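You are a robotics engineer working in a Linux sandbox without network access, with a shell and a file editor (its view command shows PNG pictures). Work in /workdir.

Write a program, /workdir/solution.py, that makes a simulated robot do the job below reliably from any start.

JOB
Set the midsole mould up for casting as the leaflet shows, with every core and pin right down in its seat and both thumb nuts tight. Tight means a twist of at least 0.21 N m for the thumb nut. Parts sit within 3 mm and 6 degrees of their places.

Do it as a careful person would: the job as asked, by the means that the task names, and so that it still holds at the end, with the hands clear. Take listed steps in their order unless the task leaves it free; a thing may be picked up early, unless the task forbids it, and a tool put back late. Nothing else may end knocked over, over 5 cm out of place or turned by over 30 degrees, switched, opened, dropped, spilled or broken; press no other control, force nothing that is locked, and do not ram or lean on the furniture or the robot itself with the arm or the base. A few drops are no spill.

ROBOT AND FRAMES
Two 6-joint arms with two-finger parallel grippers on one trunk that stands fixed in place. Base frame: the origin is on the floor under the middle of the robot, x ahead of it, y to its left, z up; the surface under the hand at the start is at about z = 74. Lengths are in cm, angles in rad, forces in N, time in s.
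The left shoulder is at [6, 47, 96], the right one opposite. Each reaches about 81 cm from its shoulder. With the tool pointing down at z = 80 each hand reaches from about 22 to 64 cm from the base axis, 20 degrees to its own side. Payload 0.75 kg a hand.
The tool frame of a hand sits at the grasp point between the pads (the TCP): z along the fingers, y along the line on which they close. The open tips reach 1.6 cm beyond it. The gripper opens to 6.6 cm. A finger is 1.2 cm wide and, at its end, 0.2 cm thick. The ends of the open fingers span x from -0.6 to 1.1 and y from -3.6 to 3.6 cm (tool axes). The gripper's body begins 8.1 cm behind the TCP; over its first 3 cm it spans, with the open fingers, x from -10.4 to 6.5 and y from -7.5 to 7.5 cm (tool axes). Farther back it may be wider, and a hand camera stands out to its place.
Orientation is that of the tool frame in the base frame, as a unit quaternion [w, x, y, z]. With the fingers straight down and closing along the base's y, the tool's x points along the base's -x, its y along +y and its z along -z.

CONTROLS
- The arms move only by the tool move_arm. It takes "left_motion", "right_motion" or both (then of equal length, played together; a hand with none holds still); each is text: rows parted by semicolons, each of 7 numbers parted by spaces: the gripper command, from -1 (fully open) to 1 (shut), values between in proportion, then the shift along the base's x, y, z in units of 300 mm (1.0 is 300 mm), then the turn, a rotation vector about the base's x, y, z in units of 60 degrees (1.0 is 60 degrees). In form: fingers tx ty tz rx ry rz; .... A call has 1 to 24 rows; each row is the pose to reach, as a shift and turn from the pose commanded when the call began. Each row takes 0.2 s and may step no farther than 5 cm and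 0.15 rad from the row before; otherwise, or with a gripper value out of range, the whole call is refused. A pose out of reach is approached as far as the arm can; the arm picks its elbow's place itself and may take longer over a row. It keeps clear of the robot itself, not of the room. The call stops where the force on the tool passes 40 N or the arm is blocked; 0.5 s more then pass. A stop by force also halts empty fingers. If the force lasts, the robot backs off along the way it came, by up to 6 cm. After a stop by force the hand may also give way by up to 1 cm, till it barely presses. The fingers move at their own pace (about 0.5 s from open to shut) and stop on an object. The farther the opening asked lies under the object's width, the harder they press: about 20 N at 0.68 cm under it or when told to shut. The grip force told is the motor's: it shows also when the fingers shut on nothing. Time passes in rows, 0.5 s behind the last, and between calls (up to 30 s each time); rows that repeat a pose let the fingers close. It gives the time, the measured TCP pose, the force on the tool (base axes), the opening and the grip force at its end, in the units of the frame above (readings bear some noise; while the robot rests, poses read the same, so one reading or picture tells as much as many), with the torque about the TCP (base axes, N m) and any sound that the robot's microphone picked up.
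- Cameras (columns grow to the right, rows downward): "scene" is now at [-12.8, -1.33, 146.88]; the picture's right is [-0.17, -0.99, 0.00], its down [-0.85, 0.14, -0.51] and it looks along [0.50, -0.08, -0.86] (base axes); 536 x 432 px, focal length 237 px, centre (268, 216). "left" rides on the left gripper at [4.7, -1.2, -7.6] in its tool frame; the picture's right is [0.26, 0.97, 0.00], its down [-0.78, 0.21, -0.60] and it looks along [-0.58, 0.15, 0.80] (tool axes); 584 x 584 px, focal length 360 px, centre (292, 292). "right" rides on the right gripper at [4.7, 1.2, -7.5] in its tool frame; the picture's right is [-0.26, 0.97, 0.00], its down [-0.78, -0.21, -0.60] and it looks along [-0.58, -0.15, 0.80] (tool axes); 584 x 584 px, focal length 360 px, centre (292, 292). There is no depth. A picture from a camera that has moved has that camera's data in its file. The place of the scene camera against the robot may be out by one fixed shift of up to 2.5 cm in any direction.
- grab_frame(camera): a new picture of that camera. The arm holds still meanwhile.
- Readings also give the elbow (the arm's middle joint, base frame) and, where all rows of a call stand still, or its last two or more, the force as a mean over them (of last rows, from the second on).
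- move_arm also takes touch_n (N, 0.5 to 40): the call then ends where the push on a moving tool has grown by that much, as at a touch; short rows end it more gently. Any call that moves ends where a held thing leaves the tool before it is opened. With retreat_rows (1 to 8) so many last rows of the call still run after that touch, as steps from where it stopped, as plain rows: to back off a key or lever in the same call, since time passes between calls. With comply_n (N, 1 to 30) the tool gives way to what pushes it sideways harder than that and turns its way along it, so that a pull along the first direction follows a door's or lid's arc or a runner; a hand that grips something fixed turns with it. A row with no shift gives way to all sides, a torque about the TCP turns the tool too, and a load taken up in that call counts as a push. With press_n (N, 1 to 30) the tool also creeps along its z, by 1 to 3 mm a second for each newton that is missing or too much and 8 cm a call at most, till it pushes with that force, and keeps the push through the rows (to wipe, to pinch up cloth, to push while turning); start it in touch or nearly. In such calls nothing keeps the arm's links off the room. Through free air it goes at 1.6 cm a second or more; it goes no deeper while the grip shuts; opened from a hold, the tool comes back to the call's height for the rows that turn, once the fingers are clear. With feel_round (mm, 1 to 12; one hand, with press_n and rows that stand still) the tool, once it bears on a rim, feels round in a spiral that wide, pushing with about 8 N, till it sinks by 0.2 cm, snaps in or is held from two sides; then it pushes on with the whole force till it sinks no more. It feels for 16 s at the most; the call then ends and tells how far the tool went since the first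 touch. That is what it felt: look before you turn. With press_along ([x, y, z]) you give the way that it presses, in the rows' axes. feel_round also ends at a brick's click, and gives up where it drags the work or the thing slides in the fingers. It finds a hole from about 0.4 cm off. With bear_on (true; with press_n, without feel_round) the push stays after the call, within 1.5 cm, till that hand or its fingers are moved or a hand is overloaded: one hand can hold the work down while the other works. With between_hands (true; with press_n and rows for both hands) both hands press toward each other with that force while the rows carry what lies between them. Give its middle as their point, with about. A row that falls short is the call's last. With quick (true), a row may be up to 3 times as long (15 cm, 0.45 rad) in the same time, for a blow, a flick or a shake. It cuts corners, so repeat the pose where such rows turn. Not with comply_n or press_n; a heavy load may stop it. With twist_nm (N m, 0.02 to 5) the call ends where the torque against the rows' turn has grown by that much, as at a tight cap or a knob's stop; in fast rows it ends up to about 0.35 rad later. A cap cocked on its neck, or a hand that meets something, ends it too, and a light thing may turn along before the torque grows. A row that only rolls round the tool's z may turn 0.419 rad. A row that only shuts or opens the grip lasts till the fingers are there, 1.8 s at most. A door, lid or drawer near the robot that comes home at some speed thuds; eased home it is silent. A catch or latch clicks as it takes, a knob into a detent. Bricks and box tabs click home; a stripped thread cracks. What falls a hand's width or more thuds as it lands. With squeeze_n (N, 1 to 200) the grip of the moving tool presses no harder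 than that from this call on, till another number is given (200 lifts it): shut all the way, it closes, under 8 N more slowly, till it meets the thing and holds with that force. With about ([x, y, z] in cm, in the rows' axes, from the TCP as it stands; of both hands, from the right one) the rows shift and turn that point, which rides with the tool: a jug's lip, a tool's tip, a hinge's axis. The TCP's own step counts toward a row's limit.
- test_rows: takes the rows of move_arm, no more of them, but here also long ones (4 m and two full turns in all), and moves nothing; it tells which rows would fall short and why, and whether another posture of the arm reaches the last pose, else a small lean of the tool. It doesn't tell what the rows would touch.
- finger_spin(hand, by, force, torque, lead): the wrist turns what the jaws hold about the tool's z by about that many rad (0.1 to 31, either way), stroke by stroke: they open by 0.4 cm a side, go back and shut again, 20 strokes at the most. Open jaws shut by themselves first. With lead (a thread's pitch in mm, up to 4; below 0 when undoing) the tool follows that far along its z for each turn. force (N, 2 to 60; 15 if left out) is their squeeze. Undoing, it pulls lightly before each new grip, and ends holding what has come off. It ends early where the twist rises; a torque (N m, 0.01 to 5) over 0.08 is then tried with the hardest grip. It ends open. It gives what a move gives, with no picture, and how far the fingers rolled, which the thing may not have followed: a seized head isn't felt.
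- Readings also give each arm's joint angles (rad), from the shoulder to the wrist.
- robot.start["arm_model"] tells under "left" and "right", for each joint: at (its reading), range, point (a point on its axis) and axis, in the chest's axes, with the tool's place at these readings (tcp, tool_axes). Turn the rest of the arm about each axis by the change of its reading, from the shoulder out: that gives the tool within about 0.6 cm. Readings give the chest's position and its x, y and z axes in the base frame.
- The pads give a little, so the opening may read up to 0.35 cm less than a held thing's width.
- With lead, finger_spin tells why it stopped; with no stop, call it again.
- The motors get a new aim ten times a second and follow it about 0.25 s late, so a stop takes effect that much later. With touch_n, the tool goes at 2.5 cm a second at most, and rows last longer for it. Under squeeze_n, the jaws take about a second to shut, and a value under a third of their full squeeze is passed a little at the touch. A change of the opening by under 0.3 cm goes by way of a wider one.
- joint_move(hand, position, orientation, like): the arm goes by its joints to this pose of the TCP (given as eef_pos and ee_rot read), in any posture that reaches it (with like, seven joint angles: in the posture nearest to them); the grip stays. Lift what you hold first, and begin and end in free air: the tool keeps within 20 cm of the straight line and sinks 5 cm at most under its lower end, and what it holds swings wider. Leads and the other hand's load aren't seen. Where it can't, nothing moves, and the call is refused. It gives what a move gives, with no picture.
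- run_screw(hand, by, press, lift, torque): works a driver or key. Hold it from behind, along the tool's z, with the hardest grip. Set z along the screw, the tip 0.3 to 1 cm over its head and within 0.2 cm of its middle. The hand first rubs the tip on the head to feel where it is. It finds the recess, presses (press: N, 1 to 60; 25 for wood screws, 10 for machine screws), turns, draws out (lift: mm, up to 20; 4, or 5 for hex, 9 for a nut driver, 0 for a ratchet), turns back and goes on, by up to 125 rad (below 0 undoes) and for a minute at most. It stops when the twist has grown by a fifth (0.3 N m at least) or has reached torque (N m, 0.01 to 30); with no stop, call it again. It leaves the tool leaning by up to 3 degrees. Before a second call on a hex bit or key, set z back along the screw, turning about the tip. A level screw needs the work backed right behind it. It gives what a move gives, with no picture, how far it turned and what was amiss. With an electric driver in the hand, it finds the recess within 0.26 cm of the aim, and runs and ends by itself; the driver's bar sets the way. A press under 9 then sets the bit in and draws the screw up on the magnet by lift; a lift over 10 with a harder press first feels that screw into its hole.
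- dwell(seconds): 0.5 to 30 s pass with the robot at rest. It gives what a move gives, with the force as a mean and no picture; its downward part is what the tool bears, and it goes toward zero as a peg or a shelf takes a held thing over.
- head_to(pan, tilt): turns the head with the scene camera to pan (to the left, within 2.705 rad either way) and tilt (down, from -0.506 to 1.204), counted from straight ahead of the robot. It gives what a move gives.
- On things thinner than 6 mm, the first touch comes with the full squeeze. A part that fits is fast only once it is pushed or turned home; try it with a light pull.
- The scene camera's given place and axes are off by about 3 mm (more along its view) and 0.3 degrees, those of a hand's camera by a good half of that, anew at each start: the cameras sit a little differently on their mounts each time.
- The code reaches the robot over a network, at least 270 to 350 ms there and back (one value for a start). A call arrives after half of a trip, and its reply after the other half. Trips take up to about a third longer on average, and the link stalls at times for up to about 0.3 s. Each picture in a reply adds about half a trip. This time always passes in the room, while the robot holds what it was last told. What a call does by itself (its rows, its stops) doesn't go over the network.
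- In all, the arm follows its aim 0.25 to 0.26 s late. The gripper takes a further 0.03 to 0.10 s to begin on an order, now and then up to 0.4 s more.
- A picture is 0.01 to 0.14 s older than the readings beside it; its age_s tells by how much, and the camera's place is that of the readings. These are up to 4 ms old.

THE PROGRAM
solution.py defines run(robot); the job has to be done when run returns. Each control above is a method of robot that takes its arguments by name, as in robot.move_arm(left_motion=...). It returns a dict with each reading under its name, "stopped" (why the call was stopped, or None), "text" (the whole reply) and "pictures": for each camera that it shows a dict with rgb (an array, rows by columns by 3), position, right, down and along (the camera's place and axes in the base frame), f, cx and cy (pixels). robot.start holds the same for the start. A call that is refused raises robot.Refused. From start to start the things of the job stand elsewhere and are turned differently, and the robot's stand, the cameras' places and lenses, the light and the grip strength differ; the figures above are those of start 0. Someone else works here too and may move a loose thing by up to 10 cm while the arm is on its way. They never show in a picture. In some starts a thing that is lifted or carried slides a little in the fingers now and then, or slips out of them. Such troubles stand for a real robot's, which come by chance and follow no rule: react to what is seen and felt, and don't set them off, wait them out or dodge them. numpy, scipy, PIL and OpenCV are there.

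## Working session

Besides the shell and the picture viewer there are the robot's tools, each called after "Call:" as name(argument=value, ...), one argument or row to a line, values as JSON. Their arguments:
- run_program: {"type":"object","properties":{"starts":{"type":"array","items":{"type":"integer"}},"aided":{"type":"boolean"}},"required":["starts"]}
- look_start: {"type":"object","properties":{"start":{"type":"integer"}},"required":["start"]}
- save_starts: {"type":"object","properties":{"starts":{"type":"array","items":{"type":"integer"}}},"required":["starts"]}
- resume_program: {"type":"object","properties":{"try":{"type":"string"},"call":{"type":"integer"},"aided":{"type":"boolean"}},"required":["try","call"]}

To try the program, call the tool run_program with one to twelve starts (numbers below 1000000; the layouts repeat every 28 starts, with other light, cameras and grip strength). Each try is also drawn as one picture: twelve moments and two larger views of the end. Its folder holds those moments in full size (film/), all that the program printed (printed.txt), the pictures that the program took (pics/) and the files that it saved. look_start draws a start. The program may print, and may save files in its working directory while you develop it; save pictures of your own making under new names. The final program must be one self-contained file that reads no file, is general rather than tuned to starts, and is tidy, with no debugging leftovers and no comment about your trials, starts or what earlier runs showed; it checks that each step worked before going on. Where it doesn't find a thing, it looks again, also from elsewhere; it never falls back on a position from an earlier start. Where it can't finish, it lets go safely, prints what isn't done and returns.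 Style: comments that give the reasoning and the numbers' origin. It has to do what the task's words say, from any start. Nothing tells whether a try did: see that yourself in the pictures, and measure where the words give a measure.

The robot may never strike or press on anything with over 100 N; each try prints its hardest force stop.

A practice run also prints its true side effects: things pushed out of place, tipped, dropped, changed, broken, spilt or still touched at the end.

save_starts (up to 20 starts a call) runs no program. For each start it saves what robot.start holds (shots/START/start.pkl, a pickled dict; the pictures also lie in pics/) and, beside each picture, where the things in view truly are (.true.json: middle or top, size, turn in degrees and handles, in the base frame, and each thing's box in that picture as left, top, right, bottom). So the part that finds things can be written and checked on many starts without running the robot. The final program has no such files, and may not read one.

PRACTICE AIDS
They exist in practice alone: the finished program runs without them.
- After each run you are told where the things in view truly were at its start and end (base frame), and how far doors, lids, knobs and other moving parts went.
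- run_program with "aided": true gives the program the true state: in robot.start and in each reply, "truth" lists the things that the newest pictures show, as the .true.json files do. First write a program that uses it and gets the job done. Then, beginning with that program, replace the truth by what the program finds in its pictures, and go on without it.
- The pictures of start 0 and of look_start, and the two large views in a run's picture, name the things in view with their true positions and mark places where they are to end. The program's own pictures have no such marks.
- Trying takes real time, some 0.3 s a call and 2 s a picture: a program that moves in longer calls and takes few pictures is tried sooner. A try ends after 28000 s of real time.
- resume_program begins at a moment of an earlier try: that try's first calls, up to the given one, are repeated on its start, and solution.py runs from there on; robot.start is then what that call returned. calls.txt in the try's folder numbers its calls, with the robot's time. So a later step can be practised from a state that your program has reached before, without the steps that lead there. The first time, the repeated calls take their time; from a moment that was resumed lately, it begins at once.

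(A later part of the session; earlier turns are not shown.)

```bash
cd /workdir; cat src/40_arm.py; cat dev/dbg.py dev/rp.py dev/build.py dev/lib.py dev/v1.py
```

```text
# ---------------------------------------------------------------- the arms

class Chain:
    """An arm's joints: waist, shoulder, elbow, forearm roll, wrist pitch and wrist roll. Their signs are those
    of the right arm; lengths come from the robot's own arm model."""

    USED = [0, 1, 3, 4, 5, 6]
    AXES = np.eye(3)[[2, 1, 1, 0, 1, 0]]
    TOOL_AXES = rotm((0, np.pi / 2, 0))

    def __init__(self, start, side):
        model = start["arm_model"][side]
        at, points, axes, limits = (np.array(model[key])[self.USED] for key in ("at", "point", "axis", "range"))
        self.shoulder = points[1] + start["chest position"]
        upper, fore, hand = points[2] - points[1], points[4] - points[2], np.array(model["tcp"]) - points[4]
        self.signs = np.sign([axes[0, 2], 1, 1, axes[3] @ fore, 1, axes[5] @ hand])
        self.low, self.high = np.sort(limits * self.signs[:, None], axis=1).T
        self.lengths = np.linalg.norm([upper, fore, hand], axis=1)
        # The upper arm is crooked forward, so this is also the elbow's reading when the arm is straight.
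        self.crook = np.arctan2(np.cross(UP, upper) @ axes[1], upper[2]) - at[1]
        up, forward = self.lengths[0] * np.cos(self.crook), self.lengths[0] * np.sin(self.crook)
        self.links = np.array([(0, 0, 0), (forward, 0, up), (self.lengths[1], 0, 0), (0, 0, 0),
                               (self.lengths[2], 0, 0), (0, 0, 0)])

    def walk(self, q):
        """The tool's pose, and each joint's place and axis."""
        R, place, places, axes = np.eye(3), self.shoulder, [], []
        for axis, link, angle in zip(self.AXES, self.links, q - [0, 0, np.pi / 2, 0, 0, 0]):
            places.append(place)
            axes.append(R @ axis)
            R = R @ rotm(axis * angle)
            place = place + R @ link
        return pose(place, R @ self.TOOL_AXES), np.array(places), np.array(axes)

    def forward(self, q):
        return self.walk(q)[0]

    def inverse(self, T):
        """The joints for one pose or many, with the elbow up and the wrist bent down; NaN beyond the arm's length."""
        upper, fore, hand = self.lengths
        x, y, z = np.moveaxis(T[..., :3, 3] - hand * T[..., :3, 2] - self.shoulder, -1, 0)
        cos_bend = (x * x + y * y + z * z - upper ** 2 - fore ** 2) / (2 * upper * fore)
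        bend, waist = np.arccos(np.where(np.abs(cos_bend) <= 1, cos_bend, np.nan)), np.arctan2(y, x)
        lean = np.arctan2(np.hypot(x, y), z) - np.arctan2(fore * np.sin(bend), upper + fore * cos_bend)
        c, s, level, down = np.cos(waist), np.sin(waist), np.sin(lean + bend), -np.cos(lean + bend)
        forearm = np.stack([c * level, s * level, -down, -s, c, 0 * c, c * down, s * down, level], -1)
        W = forearm.reshape(c.shape + (3, 3)) @ T[..., :3, :3] @ self.TOOL_AXES.T
        return np.stack([waist, lean - self.crook, bend + self.crook, np.arctan2(W[..., 1, 0], -W[..., 2, 0]),
                         np.arccos(np.clip(W[..., 0, 0], -1, 1)), np.arctan2(W[..., 0, 1], W[..., 0, 2])], -1)


class Arm:
    """One arm with its camera. Its joints read up to 3 degrees wrong, so it learns from pictures of the mould where
    its hand really is. All poses that it takes and gives are real ones."""

    # Friction lets each joint trail its command by SLACK in the direction it last moved; weight pulls it down by SAG.
    SLACK = np.array([3.0, 16.0, 7.0, 5.0, 5.0, 6.0]) / 1000
    SAG = np.array([0.0, 15.0, 5.0, 0.0, -10.0, 0.0]) / 1000
    # The wrist's small motors yield about seven times as far to a torque as the large ones.
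    SOFTNESS = np.array([1.0, 1.0, 1.0, 7.0, 7.0, 7.0])
    # With the plate in the hand, the shoulder stalls where outreach() passes 134. It then only holds or sinks.
    LIFTING_REACH = 130.0
    FULL_WIDTH = 6.6

    def __init__(self, robot, side):
        self.robot, self.side, self.chain = robot, side, Chain(robot.start, side)
        self.reading = robot.start
        self.opening = self.FULL_WIDTH
        self.trail = np.zeros(6)            # where each joint is in its slack, from -1 to 1
        self.excess = np.zeros(6)           # how far the command lies beyond that, when the hand bears on something
        self.q = self.read_joints()
        self.given_mount = inv(self.chain.forward(self.q)) @ View(robot.start["pictures"][side]).camera
        self.mount = self.given_mount
        self.mount_cov = spread(0.17, 0.17, 0.17, 0.003, 0.003, 0.003)
        self.body = np.vstack([solid.dots(1.5) for solid in body_solids(np.sign(self.mount[1, 3]))])
        self.errors = self.errors_cov = self.calibrated = None
        self.forget()
        self.mounted = self.parked = False
        self.load = self.load_width = None  # the part in the fingers
        self.gripped = self.held = None     # its pose in the tool's frame: as it was gripped, and as it was last seen

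    # ---- where the hand is

    def forget(self):
        """The errors are six joint offsets, a twist of the camera, and a shift of the shoulder against the mould."""
        self.errors, self.calibrated = np.zeros(15), False
        self.errors_cov = spread(*[0.04] * 6, *[0.2] * 3, *[0.004] * 3, 2.0, 2.0, 0.3)

    def read_joints(self):
        """Joint readings have three decimals; the tool's place is told more finely, so it trims them."""
        q = np.array(self.reading[self.side + "_joint angles"])[Chain.USED] * self.chain.signs
        T, places, axes = self.chain.walk(q)
        slope = np.cross(axes, T[:3, 3] - places).T
        miss = self.reading[self.side + "_eef_pos"] - T[:3, 3]
        return q + slope.T @ np.linalg.solve(slope @ slope.T + 100 * np.eye(3), miss)

    def camera_at(self, q):
        errors = self.errors
        return pose(errors[12:]) @ self.chain.forward(q + errors[:6]) @ self.given_mount @ twist(errors[6:12])

    def tool_at(self, q):
        return self.camera_at(q) @ inv(self.mount)

    def joints_for(self, T):
        errors = self.errors
        read = pose(-errors[12:]) @ T @ (self.mount @ inv(self.given_mount @ twist(errors[6:12])))
        return self.chain.inverse(read) - errors[:6]

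    def strain(self, q):
        """How awkward postures are (infinite if they won't do). Near a straight elbow or wrist, small moves of the
        tool take large ones of the joints and come out coarse."""
        elbow, roll, wrist, spin = np.moveaxis(q, -1, 0)[2:]
        room = np.minimum(q - self.chain.low, self.chain.high - q).min(-1)
        fine = (room > 0.05) & (elbow > 0.56) & (wrist > 0.25)
        strain = (np.maximum(1.0 - elbow, 0) ** 2 + np.maximum(0.6 - wrist, 0) ** 2) / 0.1
        strain += np.maximum(0.15 - room, 0) ** 2 / 0.005
        return np.where(fine, strain + 0.25 * roll ** 2 + 0.08 * spin ** 2, np.inf)

    def outreach(self, q):
        """How far the elbow, the wrist and the tool stand out from the shoulder, added up. With the plate, about
        as much weight hangs on each of the three."""
        (upper, fore, hand), (_, shoulder, elbow, roll, wrist, _) = self.chain.lengths, np.moveaxis(q, -1, 0)
        pitch = shoulder + elbow
        return (3 * upper * np.sin(shoulder + self.chain.crook) + 2 * fore * np.sin(pitch) +
                hand * (np.sin(pitch) * np.cos(wrist) + np.cos(pitch) * np.sin(wrist) * np.cos(roll)))

    @property
    def overloaded(self):
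        return self.load is not None and self.load.kind is PLATE and self.outreach(self.q) > self.LIFTING_REACH + 2

    def lowered(self, T):
        """T, or as far under it as it takes to get there without raising a shoulder that is overloaded."""
        while self.overloaded and self.joints_for(T)[1] < self.q[1] - 0.003:
            T = raised(T, -0.05)
        return T

    def give(self, point):
        """How a point on the hand gives way for each cm that it is pushed up: mostly outward, by about half."""
        _, places, axes = self.chain.walk(self.q)
        slope = np.cross(axes, apply(self.chain.forward(self.q), point) - places)
        motion = (self.SOFTNESS * slope[:, 2]) @ slope
        return motion / motion[2]

    @property
    def tool(self):
        return self.tool_at(self.q)

    @property
    def width(self):
        return self.reading[self.side + "_width"]

    @property
    def force(self):
        return np.array(self.reading[self.side + "_ft_force"])

    @property
    def torque(self):
        return np.array(self.reading[self.side + "_ft_torque"])

    def bearing(self, point):
        return np.arctan2(point[1] - self.chain.shoulder[1], point[0] - self.chain.shoulder[0])

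    def camera_slope(self, q):
        """How the errors move the camera, as twists in its own frame."""
        camera = self.camera_at(q)
        _, places, axes = self.chain.walk(q + self.errors[:6])
        back = camera[:3, :3].T
        joints = np.vstack([back @ np.cross(axes, camera[:3, 3] - places - self.errors[12:]).T, back @ axes.T])
        return np.hstack([joints, np.eye(6), np.vstack([back, np.zeros((3, 3))])])

    # What the joint offsets leave unexplained: about 0.7 mm and 0.1 degrees.
    REST = spread(0.07, 0.07, 0.07, 0.002, 0.002, 0.002)

    def doubt(self, view, T):
        """The covariance that a thing at T seems to have in a view, because the hand's pose is unsure."""
        slope, A = self.camera_slope(view.q), adjoint(inv(T) @ view.camera)
        return A @ (slope @ self.errors_cov @ slope.T + self.REST) @ A.T

    def learn(self, view, fit, real, real_cov=np.zeros((6, 6))):
        """A Kalman step: a thing that is really at one pose showed at another. Moves the view and the fit along."""
        in_camera = inv(view.camera) @ fit.T
        A = adjoint(inv(in_camera))
        noise = np.linalg.inv(A.T @ fit.info @ A + 1e-2 * np.eye(6)) + self.REST
        noise += adjoint(in_camera) @ real_cov @ adjoint(in_camera).T
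        before = self.errors
        for _ in range(3):
            slope = self.camera_slope(view.q)
            miss = untwist(inv(self.camera_at(view.q)) @ real @ inv(in_camera))
            gain = self.errors_cov @ slope.T @ np.linalg.inv(slope @ self.errors_cov @ slope.T + noise)
            self.errors = before + gain @ (miss + slope @ (self.errors - before))
        self.errors_cov = (np.eye(15) - gain @ slope) @ self.errors_cov
        view.camera = self.camera_at(view.q)
        fit.T = view.camera @ in_camera

    def look(self):
        """A picture from the hand. Its camera data tell the joints' present readings."""
        view = View(self.robot.grab_frame(camera=self.side)["pictures"][self.side])
        _, places, axes = self.chain.walk(self.q)
        read = self.chain.forward(self.q) @ self.given_mount
        slope = np.vstack([np.cross(axes, read[:3, 3] - places).T, 20 * axes.T])
        miss = np.r_[view.camera[:3, 3] - read[:3, 3], 20 * rotv(view.camera[:3, :3] @ read[:3, :3].T)]
        self.note(self.q + np.linalg.solve(slope.T @ slope + np.eye(6), slope.T @ miss), np.zeros(6))
        view.q, view.camera = self.q, self.camera_at(self.q)
        view.hand = view.depth = view.depth_of([solid.at(self.tool) for solid in finger_solids(self.width)])
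        return view

    def measure_mount(self, view):
        """Finds the open fingers in a picture, and so the camera's place on the hand."""
        hand, table = view.hand, finger_edges(self.width)
        view.depth = np.full_like(hand, 1e3)
        expected = view.camera @ inv(self.mount)
        A = adjoint(self.mount)
        fit = view.fit(lambda eye: table, expected, A @ self.mount_cov @ A.T, rounds=((24, 3.0),) + View.WIDE)
        view.depth = hand
        if fit.share > 0.6:
            self.mount, self.mounted = inv(fit.T) @ view.camera, True

    # ---- moving

    def note(self, q, commanded):
        """Keeps track of the slack, from how far the joints were told to move and how far they did."""
        moved = q - self.q
        trail = np.clip(self.trail + (commanded - moved) / self.SLACK, -1, 1)
        self.trail = np.where((np.abs(moved) > 0.006) & (moved * commanded > 0), np.sign(moved), trail)
        self.q = q

    def command(self):
        """The joints that the arm is being told to hold, as near as they can be known."""
        return self.q - self.SAG + self.trail * self.SLACK

    def send(self, changes, hold=1, bear=False, **options):
        """Changes the commanded joints by each of these amounts in turn, and holds the last for some rows. With bear,
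        the hand is expected to be held back; the next move then first takes back what the joints didn't follow."""
        start = self.command()
        poses = [self.chain.forward(start + self.excess)]
        for change in list(changes) + [changes[-1]] * hold:
            previous, goal = poses[-1], self.chain.forward(start + change)
            step = untwist(inv(previous) @ goal)
            count = int(max(np.linalg.norm(step[:3]) / 4.8, np.linalg.norm(step[3:]) / 0.145)) + 1
            poses += [between(previous, goal, (k + 1) / count) for k in range(count)]
        for k in range(1, len(poses), 24):
            origin = poses[k - 1]
            rows = [np.r_[1 - 2 * self.opening / self.FULL_WIDTH, (T[:3, 3] - origin[:3, 3]) / 30,
                          rotv(T[:3, :3] @ origin[:3, :3].T) / (np.pi / 3)] for T in poses[k:k + 24]]
            text = "; ".join(" ".join(f"{value:.6f}" for value in row) for row in rows)
            self.reading = self.robot.move_arm(**{self.side + "_motion": text}, **options)
            if self.reading["stopped"]:
                break
        self.note(self.read_joints(), changes[-1])
        self.excess = start + changes[-1] - self.command() if bear else np.zeros(6)
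        if self.reading["stopped"]:
            # After a stop the robot takes the measured pose for its command.
            self.trail, self.excess = np.clip(self.SAG / self.SLACK, -1, 1), np.zeros(6)
            if "twist_nm" not in options:
                raise Setback(self.reading["stopped"])

    def follow(self, path, hold=1, **options):
        """Goes through a list of joint values. Each joint's command leads by its slack, so that it starts on time."""
        path = np.vstack([self.q, path])
        if np.isnan(path).any():
            raise Setback("the way leads out of reach")
        trails = [self.trail]
        for lead in np.clip(np.diff(path, axis=0) / 0.002, -1, 1):
            trails.append(trails[-1] + np.abs(lead) * (np.sign(lead) - trails[-1]))
        commands = path + np.array(trails) * self.SLACK
        self.send(commands[1:] - commands[0], hold, **options)
        if not self.reading["stopped"]:
            trail = np.where(np.ptp(path, axis=0) > 0.006, trails[-1], self.trail)
            self.excess += (self.trail - trail) * self.SLACK * options.get("bear", False)
            self.trail = trail

    def shift(self, point, *goals, step=0.5, **options):
        """Takes a point that rides with the tool straight to each goal in turn. The robot follows small turns only
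        to about half a degree, so these rows don't turn; they are found by playing the joints' slack through."""
        start, q = self.command(), self.q
        origin, here = self.chain.forward(start), apply(self.tool, point)
        if not options.get("bear"):
            goals = [apply(self.lowered(pose(goal - here) @ self.tool), point) for goal in goals]
        marks = np.vstack([np.linspace(a, b, min(int(np.linalg.norm(b - a) / step) + 1, 9) + 1)[1:]
                           for a, b in zip([here, *goals], goals)])
        offset, aim, changes = np.zeros(3), start, []
        for mark in marks:
            reached = q
            for _ in range(25):
                miss = mark - apply(self.tool_at(reached), point)
                further = self.chain.inverse(pose(offset + 0.8 * miss) @ origin)
                if np.linalg.norm(miss) < 0.01 or np.isnan(further).any():
                    break
                offset, aim = offset + 0.8 * miss, further
                reached = np.clip(q, aim + self.SAG - self.SLACK, aim + self.SAG + self.SLACK)
            q = reached
            changes.append(aim - start)
        self.send(changes, 2, **options)

    def settle(self, point, goal, tolerance, tries, leeway=0.15):
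        """Corrects until the point is over the goal. The shoulder's friction allows less care in height."""
        for _ in range(tries):
            miss = goal - apply(self.tool, point)
            if np.linalg.norm(miss[:2]) < tolerance and (abs(miss[2]) < leeway or self.overloaded):
                break
            self.shift(point, goal - UP * np.clip(miss[2], -leeway / 2, leeway / 2))

    def line(self, start, end, step):
        """The joint values along a straight way."""
        x = untwist(inv(start) @ end)
        count = int(max(np.linalg.norm(x[:3]) / step, np.linalg.norm(x[3:]) / (0.04 * step))) + 1
        return self.joints_for(np.array([between(start, end, (k + 1) / count) for k in range(count)]))

    def arc(self, start, end, step):
        """The joint values along a way on which all joints turn evenly, with the hand kept from dipping."""
        ends = self.joints_for(np.array([start, end]))
        if np.isnan(ends).any():
            return ends
        poses = [self.tool_at(q) for q in np.linspace(*ends, 9)]
        moves = np.array([untwist(inv(A) @ B) for A, B in zip(poses, poses[1:])])
        count = int(8 * max(np.linalg.norm(moves[:, :3], axis=1).max() / step,
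                            np.linalg.norm(moves[:, 3:], axis=1).max() / (0.04 * step))) + 1
        # The first and last rows are shorter, so that what is carried isn't jerked.
        shares = np.r_[0.4, np.arange(1, count), count - 0.4, count] / count
        path = ends[0] + shares[:, None] * (ends[1] - ends[0])
        poses = np.array([self.tool_at(q) for q in path])
        poses[:, 2, 3] = start[2, 3] + shares * (end[2, 3] - start[2, 3])
        level = self.joints_for(poses)
        return np.where(np.isfinite(self.strain(level))[:, None], level, path)

    def slide(self, T, step=1.0):
        self.follow(self.line(self.tool, self.lowered(T), step), 2)

    def grip(self, opening):
        self.opening = opening
        self.send([np.zeros(6)], 2)

    def check_load(self):
        if self.load is not None and self.width < self.load_width - 0.5:
            raise Setback(f"the {self.load.kind.name} has slipped out")
# ---- development only: tracing
import time as _time
_T = []; _S = {}
def _tr(*a):
    r = _S['robot']; _T.append('%4d %5.0f ' % (r.n, r.log[-1]['out'].get('t', 0)) + ' '.join(str(x) for x in a))
    if _S.get('echo'): print(_T[-1])
def _true(kind, p):
    ts = _S['robot'].things(kind.name)
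    if not ts: return ''
    t = min(ts, key=lambda t: np.linalg.norm(np.array(t['centre']) - p)); return 'TRUE %s y%d t%d' % (t['centre'], t['yaw'], t['tilt'])
def _wrap(cls, name, after=None, before=None):
    old = getattr(cls, name)
    def new(self, *a, **k):
        ctx = before(self, *a, **k) if before else None
        try: out = old(self, *a, **k)
        except Setback as e:
            if not hasattr(e, 'told'): e.told = 1; _tr('SETBACK in', name, ':', str(e)[:150])
            raise
        if after: after(self, out, ctx, *a, **k)
        return out
    setattr(cls, name, new)
def _mm(v): return np.round(np.array(v) * 10, 1)
def _desc(arm, T): return 'tilt%.2f az%.2f st%.1f' % (-np.arcsin(T[2, 0]), np.arctan2(-T[0, 1], T[1, 1]), arm.strain(arm.joints_for(T)))
def _keep(view, what, T):
    _S['robot'].log[view.n].setdefault('fits', []).append((what, inv(view.camera) @ T)); _S['robot'].log[view.n]['depth'] = view.hand.astype(np.float16)
_fit = View.fit
def _fit2(self, shape, *a, **k):
    f = _fit(self, shape, *a, **k); f.shape = shape; self.fits = getattr(self, 'fits', []) + [f]; return f
View.fit = _fit2
def _best(view, shape, since=0):
    fs = [f for f in getattr(view, 'fits', [])[since:] if f.shape == shape]
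    f = max(fs, key=lambda f: f.score) if fs else None
    return '%.2f/%d' % (f.share, f.count) if f else '-'
def _looked(s, v, c): v.n = _S['robot'].n
_wrap(Arm, 'look', _looked)
_wrap(Arm, 'learn', lambda s, o, c, view, fit, real, *a: (_tr('   learn', s.side[0], 'rack' if fit.shape is rack_edges else 'mould', '%.2f/%d' % (fit.share, fit.count), 'innov', _mm(c), 'rest', _mm((fit.T - real)[:3, 3])),
      _keep(view, 'rack' if fit.shape is rack_edges else 'mould' if fit.shape is mould_edges else 'cover plate', fit.T)), lambda s, view, fit, real, *a: (fit.T - real)[:3, 3])
_wrap(Arm, 'measure_mount', lambda s, o, c, v: _tr('   mount', s.mounted, _mm((s.mount - s.given_mount)[:3, 3])))
_wrap(Arm, 'settle', lambda s, o, c, point, goal, *a: _tr('   settle', _mm(c[1] - goal), '->', _mm(apply(s.tool, point) - goal), _S['robot'].n - c[0], 'F', s.force), lambda s, point, *a: (_S['robot'].n, apply(s.tool, point)))
_wrap(Arm, 'shift', lambda s, o, c, point, *goals, **k: k.get('bear') and _tr('   push' if len(goals) < 4 else '   circle', _mm(apply(s.tool, point) - goals[-1]), 'goal z %.2f' % goals[-1][2], 'F', s.force, 'w', s.width, _true(s.load.kind, apply(s.tool, point)) if s.load else ''))
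_wrap(Arm, 'grip', lambda s, o, c, w: w == 0 and _tr('   shut', s.width, s.reading[s.side + '_gripper_force']))
_wrap(Arm, 'send')
_wrap(Arm, 'follow', lambda s, o, c, *a, **k: k.get('bear') and _tr('   turn', 'w', s.width, 'T', s.torque, 'F', s.force, (s.reading['stopped'] or '')[:20], _true(NUT, apply(s.tool, TIP))))
_wrap(Bench, 'measure', lambda s, o, c, view, part, *a: (_tr('   measure', part.kind.name, o, _best(view, part.kind.edges), 'moved', _mm((part.T - c)[:3, 3]), 'at', part.T[:3, 3].round(1), 'yaw %.1f+-%.1f' % (np.degrees(yaw_of(part.T)), np.degrees(part.yaw_doubt)), _true(part.kind, part.middle)), _keep(view, part.kind.name, part.T)), lambda s, view, part, *a: part.T)
def _noticed(s, o, c, view):
    for p in c:
        if p not in s.parts: _tr('   gone', p.kind.name, p.T[:3, 3].round(1))
    for p in s.parts:
        if p not in c:
            _tr('   new', p.kind.name, p.T[:3, 3].round(1), 'yaw %.0f lean %.0f' % (np.degrees(yaw_of(p.T)), np.degrees(lean_of(p.T))), 'ASKEW' if p.askew is not None else '', '' if p.vague else _true(p.kind, p.middle))
            if not p.vague: _keep(view, p.kind.name, p.T)
_wrap(Bench, 'notice', _noticed, lambda s, view: list(s.parts))
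_wrap(Bench, 'lay_out', lambda s, o, c, v, w: _tr('layout', o, *[(T[:3, 3].round(1), round(np.degrees(yaw_of(T)), 1)) for T in (s.mould, s.rack, s.leaflet) if T is not None]))
_wrap(Hands, 'see_load', lambda s, o, c, view: (_tr('   load', _best(view, s.arm.load.kind.edges), 'SLID' if s.arm.gripped is not c else '', 'vs grip', _mm((s.arm.held - c)[:3, 3]), 'lean %.1f yaw %.1f' % (np.degrees(lean_of(s.arm.load.T)), np.degrees(yaw_of(s.arm.load.T))), _true(s.arm.load.kind, s.arm.load.middle)), _keep(view, s.arm.load.kind.name, s.arm.load.T)), lambda s, v: s.arm.gripped)
_wrap(Hands, 'take', None, lambda s, m: _tr('TAKE', m.part.kind.name, m.arm.side, 'cost %.1f' % m.cost, _desc(m.arm, m.part.T @ m.take_turn @ m.grip), '|', _desc(m.arm, m.goal @ m.grip), 'tip', apply(m.grip, TIP).round(1), '' if m.final else 'RELAY %s' % m.goal[:2, 3].round()))
_wrap(Hands, 'insert', lambda s, o, c, g, d: _tr(' inserted'), lambda s, g, d: _tr(' insert at', (inv(s.bench.mould) @ g)[:3, 3].round(1)))
_wrap(Hands, 'view_of', None, lambda s, p, *a: _tr(' view of', np.round(p, 1), a))
_wrap(Job, 'height_in', lambda s, o, c, view, seat: (_tr('   height', seat.kind.name, None if o is None else round(o * 10, 1), _best(view, seat.kind.edges, c), 'yaw %.1f' % np.degrees(yaw_of(inv(s.bench.mould) @ seat.part.T)), _true(seat.kind, seat.part.middle)), _keep(view, seat.kind.name, s.seen @ seat.part.T)), lambda s, view, seat: len(getattr(view, 'fits', [])))
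for _n in ('lay', 'overview', 'calibrate', 'recover', 'tighten', 'wrench', 'sweep', 'confirm', 'find', 'study', 'survey'):
    _wrap(Job, _n, None, (lambda n: lambda s, *a: _tr(' ' + n) if n not in ('find', 'study', 'confirm', 'sweep') else None)(_n))
_run = run
def _job(robot):
    _S['robot'] = robot; t = _time.process_time()
    try: _run(robot)
    finally:
        open('trace.txt', 'w').write('\n'.join(_T) + '\n'); print('calls', robot.n, 'cpu %.0f' % (_time.process_time() - t), 'setbacks', sum('SETBACK' in l for l in _T))
run = spied(_job, REPLAY if 'REPLAY' in globals() else None)
_wrap(Hands, 'sink', lambda s, o, c, t, d: _tr('  sink', s.arm.load.kind.name, o, _S['robot'].n - c), lambda s, t, d: (_tr('  mouth at %.2f floor %.2f' % (t[2] + d, t[2]), 'give', s.arm.give(s.arm.held[:3, 3]).round(2), 'reach %.0f' % s.arm.outreach(s.arm.q)), _S['robot'].n)[1])

_wrap(View, 'oval_yaw', lambda s, o, c, kind, T: _tr('   oval', None if o is None else round(np.degrees(o), 1), 'dist %.1f slant %.2f az %.0f' % (np.linalg.norm(c), np.arccos(-unit(c)[2]), np.degrees(np.arctan2(c[1], c[0]))), _true(kind, T[:3, 3])), lambda s, kind, T: T[:3, 3] + 2.2 * UP - s.camera[:3, 3])
_wrap(Bench, 'triangulate', lambda s, o, c, view, part, d: (_tr('   triang', part.kind.name, o, _best(view, part.kind.edges), 'moved', _mm((part.T - c)[:3, 3]), 'at', part.middle.round(1), 'lean %.0f' % np.degrees(lean_of(part.T)), _true(part.kind, part.middle)), _keep(view, part.kind.name, part.T)), lambda s, view, part, d: part.T)
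"""rp.py RUN [N]: offline replay"""
import sys,os; os.chdir('/tmp'); exec(compile(open('/workdir/solution.py').read(),'/workdir/solution.py','exec'))
_S['echo']=len(sys.argv)>3
try: _job(Spy(None,(sys.argv[1],int(sys.argv[2]) if sys.argv[2:] else None)))
except EndOfLog: print('end of log')
except AssertionError as e: print('diverged',e)
"""build.py [dbg [RUN N]]: concatenates src/*.py (+ dev extras) into solution.py"""
import glob,sys
src=''.join(open(f).read() for f in sorted(glob.glob('/workdir/src/*.py')))
if sys.argv[1:]:
    src+='\n\n'+open('/workdir/dev/spy.py').read()
    if sys.argv[2:]: src+='\nREPLAY=(%r,%s)\n'%(sys.argv[2],sys.argv[3])
    for f in sys.argv[1].split(','): src+='\n'+open('/workdir/dev/'+f+'.py').read()
open('/workdir/solution.py','w').write(src)
compile(src,'solution.py','exec'); print(len(src.splitlines()),'lines')
import glob,pickle,json,sys
_src=''.join(open(f).read() for f in sorted(glob.glob('/workdir/src/*.py')))
import os; open('/tmp/all_src%d.py'%os.getpid(),'w').write(_src); os.replace('/tmp/all_src%d.py'%os.getpid(),'/tmp/all_src.py')
exec(compile(_src,'/tmp/all_src.py','exec'))
np.set_printoptions(precision=3,suppress=True,linewidth=200)
def overlay(v,items,crop=None,sc=2,gamma=0.7):
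    """items: (shape,T) ; returns upright BGR"""
    im=cv2.resize(np.uint8(255*(np.clip(v.rgb[...,::-1],0,255)/255)**gamma),None,fx=sc,fy=sc,interpolation=cv2.INTER_CUBIC); allp=[]
    for shape,T in items:
        M=inv(v.camera)@T; t=shape(inv(M)[:3,3]); px,n,d=v.lay(M,t); ok=(d>2)&v.inside(px)&v.in_sight(px,d)
        if ok.sum()==0: continue
        off,w=v.seek(t[ok],px[ok],n[ok],d[ok],2.5,0.9); allp.append(px[ok])
        for u,o,ww in zip(px[ok],off,w): cv2.circle(im,tuple(((u+0.5)*sc*4-2).astype(int)),4,(0,255,0) if abs(o)<1.3 and ww>0.023 else (255,0,255),-1,shift=2)
    if crop and allp:
        c=(np.vstack(allp).min(0)+np.vstack(allp).max(0))/2*sc; im=cv2.getRectSubPix(im,(crop,crop),tuple(map(float,c)))
    return im[::-1,::-1].copy()
def sheet(ims,cols,out='/workdir/view/a.png'):
    ims=list(ims)
    while len(ims)%cols: ims.append(0*ims[0])
    cv2.imwrite(out,np.vstack([np.hstack(ims[i:i+cols]) for i in range(0,len(ims),cols)]))
def load(run):
    return pickle.load(open(sorted(glob.glob('/workdir/runs/'+run+'*'))[0]+'/log.pkl','rb'))
def view_of(e,camera=None):
    k,p=next(iter(e['out']['pictures'].items())); v=View(dict(p,rgb=cv2.imdecode(e['jpg'][k],1)))
    if camera is not None: v.camera=camera
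    return v
def zoom(v,p,half=2.4,size=300,gamma=0.7,marks=()):
    c=v.project(np.array(p,float)); r=half*v.f/apply(inv(v.camera),p)[2]; s=size/(2*r)
    A=np.array([[-s,0,size/2+s*c[0]],[0,-s,size/2+s*c[1]]])
    im=cv2.warpAffine(np.uint8(255*(np.clip(v.rgb[...,::-1],0,255)/255)**gamma),A,(size,size),flags=cv2.INTER_CUBIC)
    for P,col in marks:
        for u in v.project(P): cv2.circle(im,tuple(((A@np.r_[u,1])*4).astype(int)),4,col,-1,shift=2)
    return im
def scatter(x,y,title='',size=280,c=None):
    im=np.full((size,size,3),255,np.uint8); x=np.array(x); y=np.array(y); lx,hx,ly,hy=x.min(),x.max()+1e-9,y.min(),y.max()+1e-9
    P=lambda a,b:(int(10+(a-lx)/(hx-lx)*(size-20)),int(size-15-(b-ly)/(hy-ly)*(size-45)))
    cv2.line(im,P(0,ly),P(0,hy),(200,200,200)); cv2.line(im,P(lx,0),P(hx,0),(200,200,200))
    for i,(a,b) in enumerate(zip(x,y)):
        s=i/len(x) if c is None else c[i]; cv2.circle(im,P(a,b),2,(int(255*(1-s)),0,int(255*s)),-1)
    cv2.putText(im,title,(2,12),0,0.42,(0,0,0)); cv2.putText(im,'x %.1f..%.1f y %.2f..%.2f'%(lx,hx,ly,hy),(2,size-3),0,0.4,(0,90,0)); return im
"""v1.py RUN n n n..: zooms with the kept fits"""
exec(open('/workdir/dev/lib.py').read())
L=load(sys.argv[1]); K={k.name:k for k in COLOURED+[GUIDE,PLATE]}; ims=[]
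for n in map(int,sys.argv[2:]):
    e=L[n]; v=view_of(e,np.eye(4)); 
    if 'depth' in e: v.hand=v.depth=e['depth'].astype(np.float32)
    fits=e.get('fits',[]); sh=lambda w: mould_edges if w=='mould' else rack_edges if w=='rack' else K[w].edges
    im=overlay(v,[(sh(w),T) for w,T in fits],sc=1); im=cv2.resize(im,(400,400),interpolation=cv2.INTER_AREA)
    small=[(w,T) for w,T in fits if w in K and w!='cover plate']
    z=overlay(v,[(sh(w),T) for w,T in small[-1:]],crop=400,sc=2) if small else 0*im
    if z.shape[0]!=400: z=0*im
    cv2.putText(im,str(n),(3,14),0,0.5,(0,255,255)); ims.append(np.vstack([im,z]))
sheet(ims,min(len(ims),5))
```

```bash
cd /workdir/runs; for s in 8 12 21 24 26; do echo "== $s"; grep -n -E "SETBACK|TAKE|new |gone " 027_start$s/trace.txt | cut -c1-190 | tail -22; done
```

```text
== 8
205: 168     0 TAKE guide pin right cost 5.1 tilt0.87 az1.76 st0.6 | tilt0.87 az0.78 st2.1 tip [0.2 0.  3.1] 
230: 194     0 TAKE guide pin right cost 1.0 tilt0.61 az-0.79 st0.3 | tilt0.61 az0.78 st0.1 tip [0.5 0.  2.6] 
257: 222     0 TAKE guide pin right cost 0.0 tilt0.26 az-0.01 st0.0 | tilt0.26 az0.58 st0.0 tip [0.2 0.  2.5] 
280: 247     0 TAKE cover plate right cost 5.0 tilt0.70 az-0.06 st0.4 | tilt0.70 az-0.01 st0.5 tip [-1.8  0.5  1.7] 
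282: 249     0    new something brass [55.3 11.5 74. ] yaw 0 lean 0  
308: 282     0    gone something brass [55.1 18.8 74. ]
309: 282     0    gone something brass [55.3 11.5 74. ]
310: 282     0    new thumb nut [55.7 12.5 74. ] yaw -0 lean 0  TRUE [55.4, 12.9, 74.7] y-132 t0
311: 282     0    new thumb nut [55.6 19.2 74. ] yaw 1 lean 0  TRUE [55.3, 19.6, 74.7] y-42 t0
312: 282     0 TAKE thumb nut left cost 1.2 tilt0.61 az-1.18 st0.3 | tilt0.61 az-0.59 st0.0 tip [0.3 0.  0.7] 
352: 331   749 SETBACK in tighten : no free way
541: 635     0 TAKE thumb nut left cost 0.2 tilt0.26 az-0.58 st0.0 | tilt0.26 az-0.99 st0.0 tip [0.1 0.  0.7] RELAY [39. -0.]
550: 649  1406 TAKE thumb nut right cost 0.2 tilt0.26 az0.98 st0.0 | tilt0.26 az0.39 st0.0 tip [0.1 0.  0.7] 
679: 854     0 TAKE core pin right cost 7.3 tilt0.87 az1.57 st0.6 | tilt-0.70 az3.14 st0.3 tip [0. 0. 3.] RELAY [39. -0.]
689: 867  1943 TAKE core pin left cost 7.6 tilt-0.61 az3.14 st0.3 | tilt0.96 az-0.40 st0.9 tip [0. 0. 3.] 
709: 891     0 TAKE core pin right cost 5.4 tilt0.61 az-0.20 st0.3 | tilt0.61 az0.19 st0.5 tip [0.1 0.  2.8] 
731: 915     0 TAKE core pin right cost 2.9 tilt0.61 az-0.40 st0.3 | tilt0.61 az1.17 st0.5 tip [0. 0. 3.] 
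740: 928  2085 SETBACK in send : stopped in row 4 (right hand): the held thing left the tool; the commanded pose is now the measured one
742: 930  2089 TAKE core pin right cost 3.0 tilt0.61 az-0.79 st0.4 | tilt0.61 az1.17 st0.5 tip [0. 0. 3.] 
745: 932     0    new core pin [ 63.6 -34.6  77. ] yaw -44 lean 90 ASKEW TRUE [61.2, -36.0, 76.0] y-98 t0
785: 975     0 SETBACK in study : the core pin isn't where it was
787: 977  2191 TAKE core pin right cost 1.4 tilt0.44 az-0.40 st0.2 | tilt0.44 az0.58 st0.1 tip [0.1 0.  2.8] 
== 12
178: 133     0 TAKE guide pin right cost 0.0 tilt0.17 az0.01 st0.0 | tilt0.17 az0.79 st0.0 tip [0.1 0.  2.5] 
199: 153     0 TAKE guide pin right cost 0.1 tilt0.17 az0.01 st0.0 | tilt0.17 az0.60 st0.0 tip [0.1 0.  2.5] 
223: 175     0 TAKE cover plate right cost 1.2 tilt0.35 az-0.00 st0.2 | tilt0.35 az0.01 st0.1 tip [-1.8  0.3  1.5] 
247: 200     0    gone something brass [51.9 17.9 74. ]
248: 200     0    gone something brass [44.9  6.2 74. ]
249: 200     0    new thumb nut [45.1  6.9 74. ] yaw -0 lean 0  TRUE [42.8, 7.8, 74.7] y-38 t0
250: 200     0    new thumb nut [52.1 18.4 74. ] yaw 5 lean 0  TRUE [50.0, 19.3, 74.7] y-28 t0
251: 200     0 TAKE thumb nut right cost 0.8 tilt0.44 az1.17 st0.3 | tilt0.44 az0.79 st0.0 tip [0.2 0.  0.7] 
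378: 390     0 TAKE thumb nut left cost 0.2 tilt0.26 az-0.50 st0.0 | tilt0.26 az-1.17 st0.0 tip [0.1 0.  0.7] RELAY [30. -0.]
392: 413   968 TAKE thumb nut right cost 0.2 tilt0.26 az1.19 st0.0 | tilt0.26 az0.60 st0.0 tip [0.1 0.  0.7] 
489: 562     0 TAKE core pin right cost 0.9 tilt0.26 az0.20 st0.0 | tilt0.26 az1.58 st0.1 tip [0.1 0.  2.8] 
511: 583     0 TAKE core pin right cost 0.8 tilt0.17 az0.20 st0.0 | tilt0.17 az1.58 st0.1 tip [0.  0.  2.8] 
537: 608     0 TAKE core pin right cost 0.9 tilt0.17 az0.20 st0.0 | tilt0.17 az1.78 st0.1 tip [0.  0.  2.8] 
562: 635     0 TAKE core pin right cost 0.7 tilt0.17 az0.20 st0.0 | tilt0.17 az0.60 st0.0 tip [0.  0.  2.8] 
590: 661     0 TAKE core pin right cost 0.8 tilt0.17 az0.01 st0.0 | tilt0.17 az1.19 st0.0 tip [0.  0.  2.8] 
612: 682     0 TAKE core pin right cost 0.7 tilt0.17 az0.20 st0.0 | tilt0.17 az0.60 st0.0 tip [0.  0.  2.8] 
709: 808     0 SETBACK in view_of : no free way
756: 873     0    new something brass [50.3 35.5 74. ] yaw 0 lean 0  
758: 877     0    gone something brass [50.3 35.5 74. ]
775: 904     0    new something brass [45.9 35.9 74. ] yaw 0 lean 0  
777: 908     0    gone something brass [45.9 35.9 74. ]
815: 989     0 SETBACK in find : no sprue bush is to be found
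== 21
126:  78     0    gone something brass [37.9 19.5 74. ]
127:  78     0    gone something brass [47.8 31.3 74. ]
128:  78     0    new something brass [37.9 19.8 74. ] yaw 0 lean 0  
129:  78     0    new something brass [47.9 31.9 74. ] yaw 0 lean 0  
133:  80     0    gone something brass [37.9 19.8 74. ]
134:  80     0    new something brass [38.1 20.2 74. ] yaw 0 lean 0  
135:  80     0 TAKE heel core right cost 1.8 tilt0.35 az2.21 st0.5 | tilt0.35 az0.00 st0.3 tip [0.  0.2 1. ] 
137:  82     0    gone something brass [47.9 31.9 74. ]
138:  82     0    gone something brass [38.1 20.2 74. ]
139:  82     0    new something brass [38.  19.7 74. ] yaw 0 lean 0  
140:  82     0    new something brass [47.2 31.7 74. ] yaw 0 lean 0  
173: 107     0 TAKE guide pin right cost 0.8 tilt0.52 az-0.79 st0.4 | tilt0.52 az0.79 st0.0 tip [0.4 0.  2.6] 
200: 132     0 TAKE guide pin right cost 0.1 tilt0.26 az0.59 st0.1 | tilt0.26 az0.98 st0.0 tip [0.2 0.  2.5] 
224: 157     0 TAKE guide pin right cost 0.1 tilt0.17 az-0.19 st0.1 | tilt0.17 az0.79 st0.0 tip [0.1 0.  2.5] 
249: 179     0 TAKE cover plate right cost 2.9 tilt0.26 az2.95 st0.4 | tilt0.26 az0.00 st0.1 tip [-1.8  0.2  1.5] 
259: 194   420 TAKE cover plate right cost 2.4 tilt0.35 az-3.14 st0.6 | tilt0.35 az0.00 st0.1 tip [-1.8  0.3  1.5] 
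268: 209   450 TAKE cover plate right cost 2.4 tilt0.35 az-3.14 st0.6 | tilt0.35 az0.00 st0.1 tip [-1.8  0.3  1.5] 
277: 221   475 TAKE cover plate right cost 2.4 tilt0.35 az-3.14 st0.6 | tilt0.35 az0.00 st0.1 tip [-1.8  0.3  1.5] 
286: 236   505 TAKE cover plate right cost 2.4 tilt0.35 az-3.14 st0.6 | tilt0.35 az0.00 st0.1 tip [-1.8  0.3  1.5] 
295: 248   531 TAKE cover plate right cost 2.4 tilt0.35 az-3.14 st0.6 | tilt0.35 az0.00 st0.1 tip [-1.8  0.3  1.5] 
304: 263   560 TAKE cover plate right cost 2.4 tilt0.35 az-3.14 st0.6 | tilt0.35 az0.00 st0.1 tip [-1.8  0.3  1.5] 
313: 275   586 TAKE cover plate right cost 2.4 tilt0.35 az-3.14 st0.6 | tilt0.35 az0.00 st0.1 tip [-1.8  0.3  1.5] 
== 24
43:  29     0    new ball core [ 28.6 -28.2  74. ] yaw 130 lean 0  TRUE [29.1, -27.1, 75.1] y-65 t0
56:  35     0    gone something brass [48.9 21.9 74. ]
60:  37     0 TAKE ball core right cost 0.7 tilt0.17 az2.02 st0.3 | tilt0.17 az1.58 st0.1 tip [0.1 0.  1. ] 
101:  68     0    gone something brass [51.5 13.7 74. ]
102:  68     0    new arch core [50.2 13.6 75.3] yaw 92 lean 113 ASKEW TRUE [43.2, -5.7, 77.0] y90 t0
107:  70     0    new something brass [48.2 21.  74. ] yaw 0 lean 0  
111:  72     0 TAKE heel core right cost 0.4 tilt0.26 az1.42 st0.1 | tilt0.26 az1.58 st0.1 tip [0.1 0.  1. ] 
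114:  74     0    gone something brass [48.2 21.  74. ]
115:  74     0    new something brass [48.2 20.9 74. ] yaw 0 lean 0  
147:  99     0 TAKE guide pin right cost 0.4 tilt0.35 az-0.77 st0.3 | tilt0.35 az0.80 st0.1 tip [0.3 0.  2.5] 
172: 124     0 TAKE guide pin right cost 0.1 tilt0.17 az0.01 st0.0 | tilt0.17 az0.99 st0.0 tip [0.1 0.  2.5] 
196: 149     0 TAKE guide pin right cost 0.2 tilt0.17 az-0.58 st0.1 | tilt0.17 az0.80 st0.0 tip [0.1 0.  2.5] 
219: 176     0 TAKE cover plate left cost 1.0 tilt0.17 az0.10 st0.2 | tilt0.17 az0.01 st0.2 tip [-1.8  0.1  1.5] RELAY [27. -3.]
226: 186     0    gone something brass [48.2 20.9 74. ]
227: 186     0    new something brass [49.2 21.5 74. ] yaw 0 lean 0  
234: 198   436 TAKE cover plate right cost 1.3 tilt0.26 az0.01 st0.2 | tilt0.26 az0.01 st0.1 tip [-1.8  0.2  1.5] 
259: 227     0    gone something brass [ 30.6 -49.   74. ]
260: 227     0    new sprue bush [ 30.4 -49.2  74. ] yaw 1 lean 0  TRUE [30.7, -47.9, 75.1] y124 t0
262: 230     0    gone something brass [49.2 21.5 74. ]
263: 230     0    new thumb nut [49.  21.5 74. ] yaw -2 lean 0  TRUE [49.6, 22.6, 74.7] y149 t0
264: 230     0 TAKE thumb nut left cost 0.2 tilt0.26 az-0.62 st0.0 | tilt0.26 az-0.97 st0.0 tip [0.1 0.  0.7] 
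439: 509     0 SETBACK in find : no thumb nut is to be found
== 26
308: 233     0    gone something brass [54.2 14.6 74. ]
309: 233     0    gone something brass [57.7 22.7 74. ]
310: 233     0    new something brass [54.1 14.7 74. ] yaw 0 lean 0  
311: 233     0    new something brass [57.7 22.7 74. ] yaw 0 lean 0  
319: 240   532 SETBACK in calibrate : the left camera can't make out the mould
322: 244     0    gone something brass [54.1 14.7 74. ]
323: 244     0    gone something brass [57.7 22.7 74. ]
324: 244     0    new something brass [54.3 16.2 74. ] yaw 0 lean 0  
325: 244     0    new something brass [57.8 24.2 74. ] yaw 0 lean 0  
328: 246     0    gone something brass [54.3 16.2 74. ]
329: 246     0    gone something brass [57.8 24.2 74. ]
330: 246     0    new something brass [54.  15.6 74. ] yaw 0 lean 0  
331: 246     0    new something brass [57.7 23.5 74. ] yaw 0 lean 0  
334: 248     0    gone something brass [54.  15.6 74. ]
335: 248     0    gone something brass [57.7 23.5 74. ]
336: 248     0    new something brass [57.7 23.1 74. ] yaw 0 lean 0  
337: 248     0    new something brass [54.2 14.8 74. ] yaw 0 lean 0  
342: 252     0    gone something brass [57.7 23.1 74. ]
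343: 252     0    gone something brass [54.2 14.8 74. ]
344: 252     0    new something brass [54.1 14.7 74. ] yaw 0 lean 0  
345: 252     0    new something brass [57.6 22.  74. ] yaw 0 lean 0  
353: 259   575 SETBACK in calibrate : the left camera can't make out the mould
```

```bash
cd /workdir/runs; sed -n '338,356p;672,800p' 027_start8/trace.txt | grep -v -E "learn|settle|push|turn w" | cut -c1-200; ls 027_start8 027_start8/film
```

```text
 316   718   sink thumb nut False 6
 318     0    load 1.00/68  vs grip [0.8 0.  0.2] lean 4.4 yaw -7.8 TRUE [58.1, 4.6, 81.5] y-76 t4
 320     0    load 1.00/68  vs grip [0.8 0.  0.3] lean 0.2 yaw -7.8 TRUE [58.2, 4.6, 81.9] y-76 t0
 325   732   mouth at 79.87 floor 79.44 give [ 0.35 -0.3   1.  ] reach 152
 328   741    circle [1.7 0.5 2.9] goal z 79.35 F [ 3.8 -4.   0.8] w 2.69 TRUE [58.3, 4.8, 80.5] y-76 t3
 328   741   sink thumb nut True 3
 328   741  inserted
 331   749  tighten
 331   749 SETBACK in tighten : no free way
 331   749  recover
 333   755  tighten
 336     0    height thumb nut 7.3 0.98/100 yaw 5.7 TRUE [58.5, 4.6, 80.1] y-159 t0
 850     0    triang core pin False 0.39/11 moved [0. 0. 0.] at [ 55.2 -27.5  76.4] lean 25 TRUE [54.2, -27.4, 75.9] y57 t5
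 850     0  view of [ 55.2 -27.5  76.4] (14, 0.3, 0.0)
 852     0    triang core pin True 0.86/21 moved [-4.9 -1.7 -1. ] at [ 54.7 -27.7  76.3] lean 26 TRUE [54.2, -27.4, 75.9] y57 t5
 852     0  view of [ 54.7 -27.7  76.3] (14, 0.7, 0.9)
 854     0    triang core pin False 0.11/3 moved [0. 0. 0.] at [ 54.7 -27.7  76.3] lean 26 TRUE [54.2, -27.4, 75.9] y57 t5
 854     0 TAKE core pin right cost 7.3 tilt0.87 az1.57 st0.6 | tilt-0.70 az3.14 st0.3 tip [0. 0. 3.] RELAY [39. -0.]
 856     0    measure core pin True 0.90/32 moved [-0. -0.  0.] at [ 61.2 -32.7  74.3] yaw 89.8+-17.2 TRUE [61.2, -32.2, 76.0] y-90 t0
 859  1920    shut 1.15 31.1
 861     0    load 0.89/47  vs grip [0.5 0.2 0.4] lean 1.1 yaw 89.6 TRUE [61.1, -32.4, 79.3] y-90 t1
 861     0  lay
 864     0    load 0.87/47  vs grip [0.6 0.2 0.6] lean 89.8 yaw 112.7 TRUE [37.5, 0.3, 76.8] y-32 t90
 867  1943 TAKE core pin left cost 7.6 tilt-0.61 az3.14 st0.3 | tilt0.96 az-0.40 st0.9 tip [0. 0. 3.] 
 872     0    measure core pin True 0.75/56 moved [ 5.7 -1.5  1.1] at [39.7 -0.3 74.7] yaw 88.2+-5.7 TRUE [37.3, -0.1, 74.7] y-89 t90
 876  1972    shut 1.15 30.8
 878     0    load 0.73/43 SLID vs grip [ 0.9 -0.7  1.1] lean 87.8 yaw 167.6 TRUE [37.3, -0.2, 76.7] y-85 t88
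 878     0  insert at [-5.   1.8 -1.3]
 881     0    load 0.94/55  vs grip [ 0.1  0.6 -0.3] lean 2.4 yaw -21.8 TRUE [59.4, -1.8, 81.5] y138 t3
 883     0    load 0.96/57  vs grip [ 0.1  0.7 -0.2] lean 0.4 yaw -21.9 TRUE [60.2, -2.0, 81.2] y138 t1
 884  1992   mouth at 78.49 floor 76.34 give [ 0.24 -0.34  1.  ] reach 159
 888  2000   sink core pin True 4
 888  2000  inserted
 891     0    height core pin -0.3 0.98/34 yaw 69.2 TRUE [60.3, -2.1, 78.2] y140 t0
 891     0 TAKE core pin right cost 5.4 tilt0.61 az-0.20 st0.3 | tilt0.61 az0.19 st0.5 tip [0.1 0.  2.8] 
 895     0    measure core pin True 0.93/34 moved [-0.7  1.   0.2] at [ 61.1 -28.8  74.3] yaw -11.9+-17.2 TRUE [61.2, -28.4, 76.0] y-90 t0
 899  2028    shut 1.15 30.6
 901     0    load 0.96/43 SLID vs grip [-1.2 -0.1  1.4] lean 1.9 yaw -12.0 TRUE [61.3, -28.5, 79.7] y-90 t1
 901     0  insert at [-5.  -1.9 -1.3]
 903     0    load 0.80/36  vs grip [ 0.1  0.1 -0.1] lean 0.4 yaw 10.9 TRUE [56.3, -2.1, 81.3] y-67 t1
 906  2044   mouth at 78.60 floor 76.45 give [0.42 0.31 1.  ] reach 154
 912  2055   sink core pin True 6
 912  2055  inserted
 915     0    height core pin 0.1 0.86/31 yaw 101.2 TRUE [56.5, -2.1, 78.2] y-67 t0
 915     0 TAKE core pin right cost 2.9 tilt0.61 az-0.40 st0.3 | tilt0.61 az1.17 st0.5 tip [0. 0. 3.] 
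 917     0    measure core pin True 0.91/34 moved [-0.7  0.6  0.1] at [ 61.1 -36.3  74.3] yaw -25.5+-17.2 TRUE [61.2, -36.0, 76.0] y-90 t0
 919     0    measure core pin True 0.91/35 moved [ 0.2 -0.1  0.2] at [ 61.2 -36.4  74.3] yaw -30.8+-17.2 TRUE [61.2, -36.0, 76.0] y-90 t0
 921     0    measure core pin True 0.92/36 moved [-0.3  0.4  0.1] at [ 61.1 -36.3  74.3] yaw -34.0+-17.2 TRUE [61.2, -36.0, 76.0] y-90 t0
 927  2083    shut 1.15 30.9
 928  2085 SETBACK in send : stopped in row 4 (right hand): the held thing left the tool; the commanded pose is now the measured one
 928  2085  recover
 930  2089 TAKE core pin right cost 3.0 tilt0.61 az-0.79 st0.4 | tilt0.61 az1.17 st0.5 tip [0. 0. 3.] 
 932     0    measure core pin True 0.94/35 moved [-0.2  0.2  0.3] at [ 56.8 -32.6  74.3] yaw -48.7+-17.2 TRUE [56.8, -32.2, 76.0] y-90 t0
 932     0    new core pin [ 63.6 -34.6  77. ] yaw -44 lean 90 ASKEW TRUE [61.2, -36.0, 76.0] y-98 t0
 934     0    measure core pin True 0.90/36 moved [-0.2  0.4  0.2] at [ 56.8 -32.5  74.3] yaw -51.2+-17.2 TRUE [56.8, -32.2, 76.0] y-90 t0
 936     0    measure core pin True 0.87/34 moved [-0.1  0.4  0. ] at [ 56.8 -32.5  74.3] yaw -54.0+-17.2 TRUE [56.8, -32.2, 76.0] y-90 t0
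 942  2108    shut 1.15 31.4
 944     0    load 0.81/37  vs grip [ 0.2  0.2 -0.2] lean 0.5 yaw -54.4 TRUE [56.9, -32.1, 79.6] y-90 t0
 944     0  insert at [ 0.6  2.2 -1.3]
 947     0    load 0.85/42  vs grip [ 0.2  0.3 -0. ] lean 1.5 yaw 68.0 TRUE [60.4, -7.4, 81.3] y33 t2
 949     0    load 0.93/46  vs grip [0.1 0.3 0.2] lean 0.5 yaw 67.7 TRUE [60.5, -7.9, 81.5] y33 t1
 954  2133   mouth at 78.58 floor 76.43 give [0.39 0.33 1.  ] reach 152
 956  2140    circle [1.9 0.1 2.2] goal z 78.28 F [-7.6 -3.3 -0.2] w 1.15 TRUE [60.6, -7.7, 80.3] y33 t1
 957  2144    circle [ 0.3  0.1 -3. ] goal z 78.20 F [ 9.   3.9 -0.8] w 1.15 TRUE [60.5, -7.7, 79.6] y32 t3
 960  2152    circle [ 1.8 -0.3  0.3] goal z 77.47 F [ 0.3  0.9 -1.2] w 1.15 TRUE [60.5, -7.8, 79.3] y33 t2
 963  2160    circle [ 1.4 -0.2  0.6] goal z 77.05 F [ 9.1  5.3 -1.5] w 1.15 TRUE [60.5, -7.8, 78.9] y33 t2
 965  2166    circle [ 1.4 -1.  -1.6] goal z 76.74 F [-0.4  0.4 -3.4] w 1.15 TRUE [60.5, -7.8, 78.4] y33 t6
 965  2166   sink core pin True 11
 965  2166  inserted
 968     0    height core pin -0.0 0.97/35 yaw 159.7 TRUE [60.6, -7.6, 78.2] y34 t0
 968     0  view of [ 61.6 -36.7  77. ] (14, 0.7, -0.9)
 971     0    triang core pin False 0.24/17 moved [0. 0. 0.] at [ 61.6 -36.7  77. ] lean 90 TRUE [61.2, -36.0, 76.0] y-98 t0
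 971     0  view of [ 61.6 -36.7  77. ] (14, 0.3, 0.0)
 973     0    triang core pin False 0.27/20 moved [0. 0. 0.] at [ 61.6 -36.7  77. ] lean 90 TRUE [61.2, -36.0, 76.0] y-98 t0
 973     0  view of [ 61.6 -36.7  77. ] (14, 0.7, 0.9)
 975     0    triang core pin False 0.34/21 moved [0. 0. 0.] at [ 61.6 -36.7  77. ] lean 90 TRUE [61.2, -36.0, 76.0] y-98 t0
 975     0 SETBACK in study : the core pin isn't where it was
 975     0  recover
 977  2191 TAKE core pin right cost 1.4 tilt0.44 az-0.40 st0.2 | tilt0.44 az0.58 st0.1 tip [0.1 0.  2.8] 
 979     0    measure core pin True 0.93/34 moved [-0.4  0.4  0.1] at [ 56.8 -36.4  74.3] yaw -19.0+-17.2 TRUE [56.8, -36.0, 76.0] y-90 t0
 981     0    measure core pin True 0.91/33 moved [-0.2  0.1  0.2] at [ 56.8 -36.3  74.3] yaw -19.6+-17.2 TRUE [56.8, -36.0, 76.0] y-90 t0
 986  2208    shut 1.15 30.8
 988     0    load 0.66/21  vs grip [-0.1  0.   0.2] lean 1.3 yaw -20.1 TRUE [57.0, -35.7, 79.7] y-93 t2
 988     0  insert at [ 4.7  2.5 -1.3]
 990     0    load 0.87/34  vs grip [ 0.1 -0.  -0. ] lean 1.1 yaw 34.0 TRUE [60.9, -11.7, 81.1] y-39 t1
 992  2221   mouth at 78.58 floor 76.43 give [0.47 0.32 1.  ] reach 150
027_start8:
calls.txt
film
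film.png
log.pkl
pics
printed.txt
solution.py
trace.txt

027_start8/film:
00_0s.png
01_56s.png
02_112s.png
03_214s.png
04_339s.png
05_533s.png
06_781s.png
07_966s.png
08_1189s.png
09_1548s.png
10_1902s.png
11_2273s.png
```

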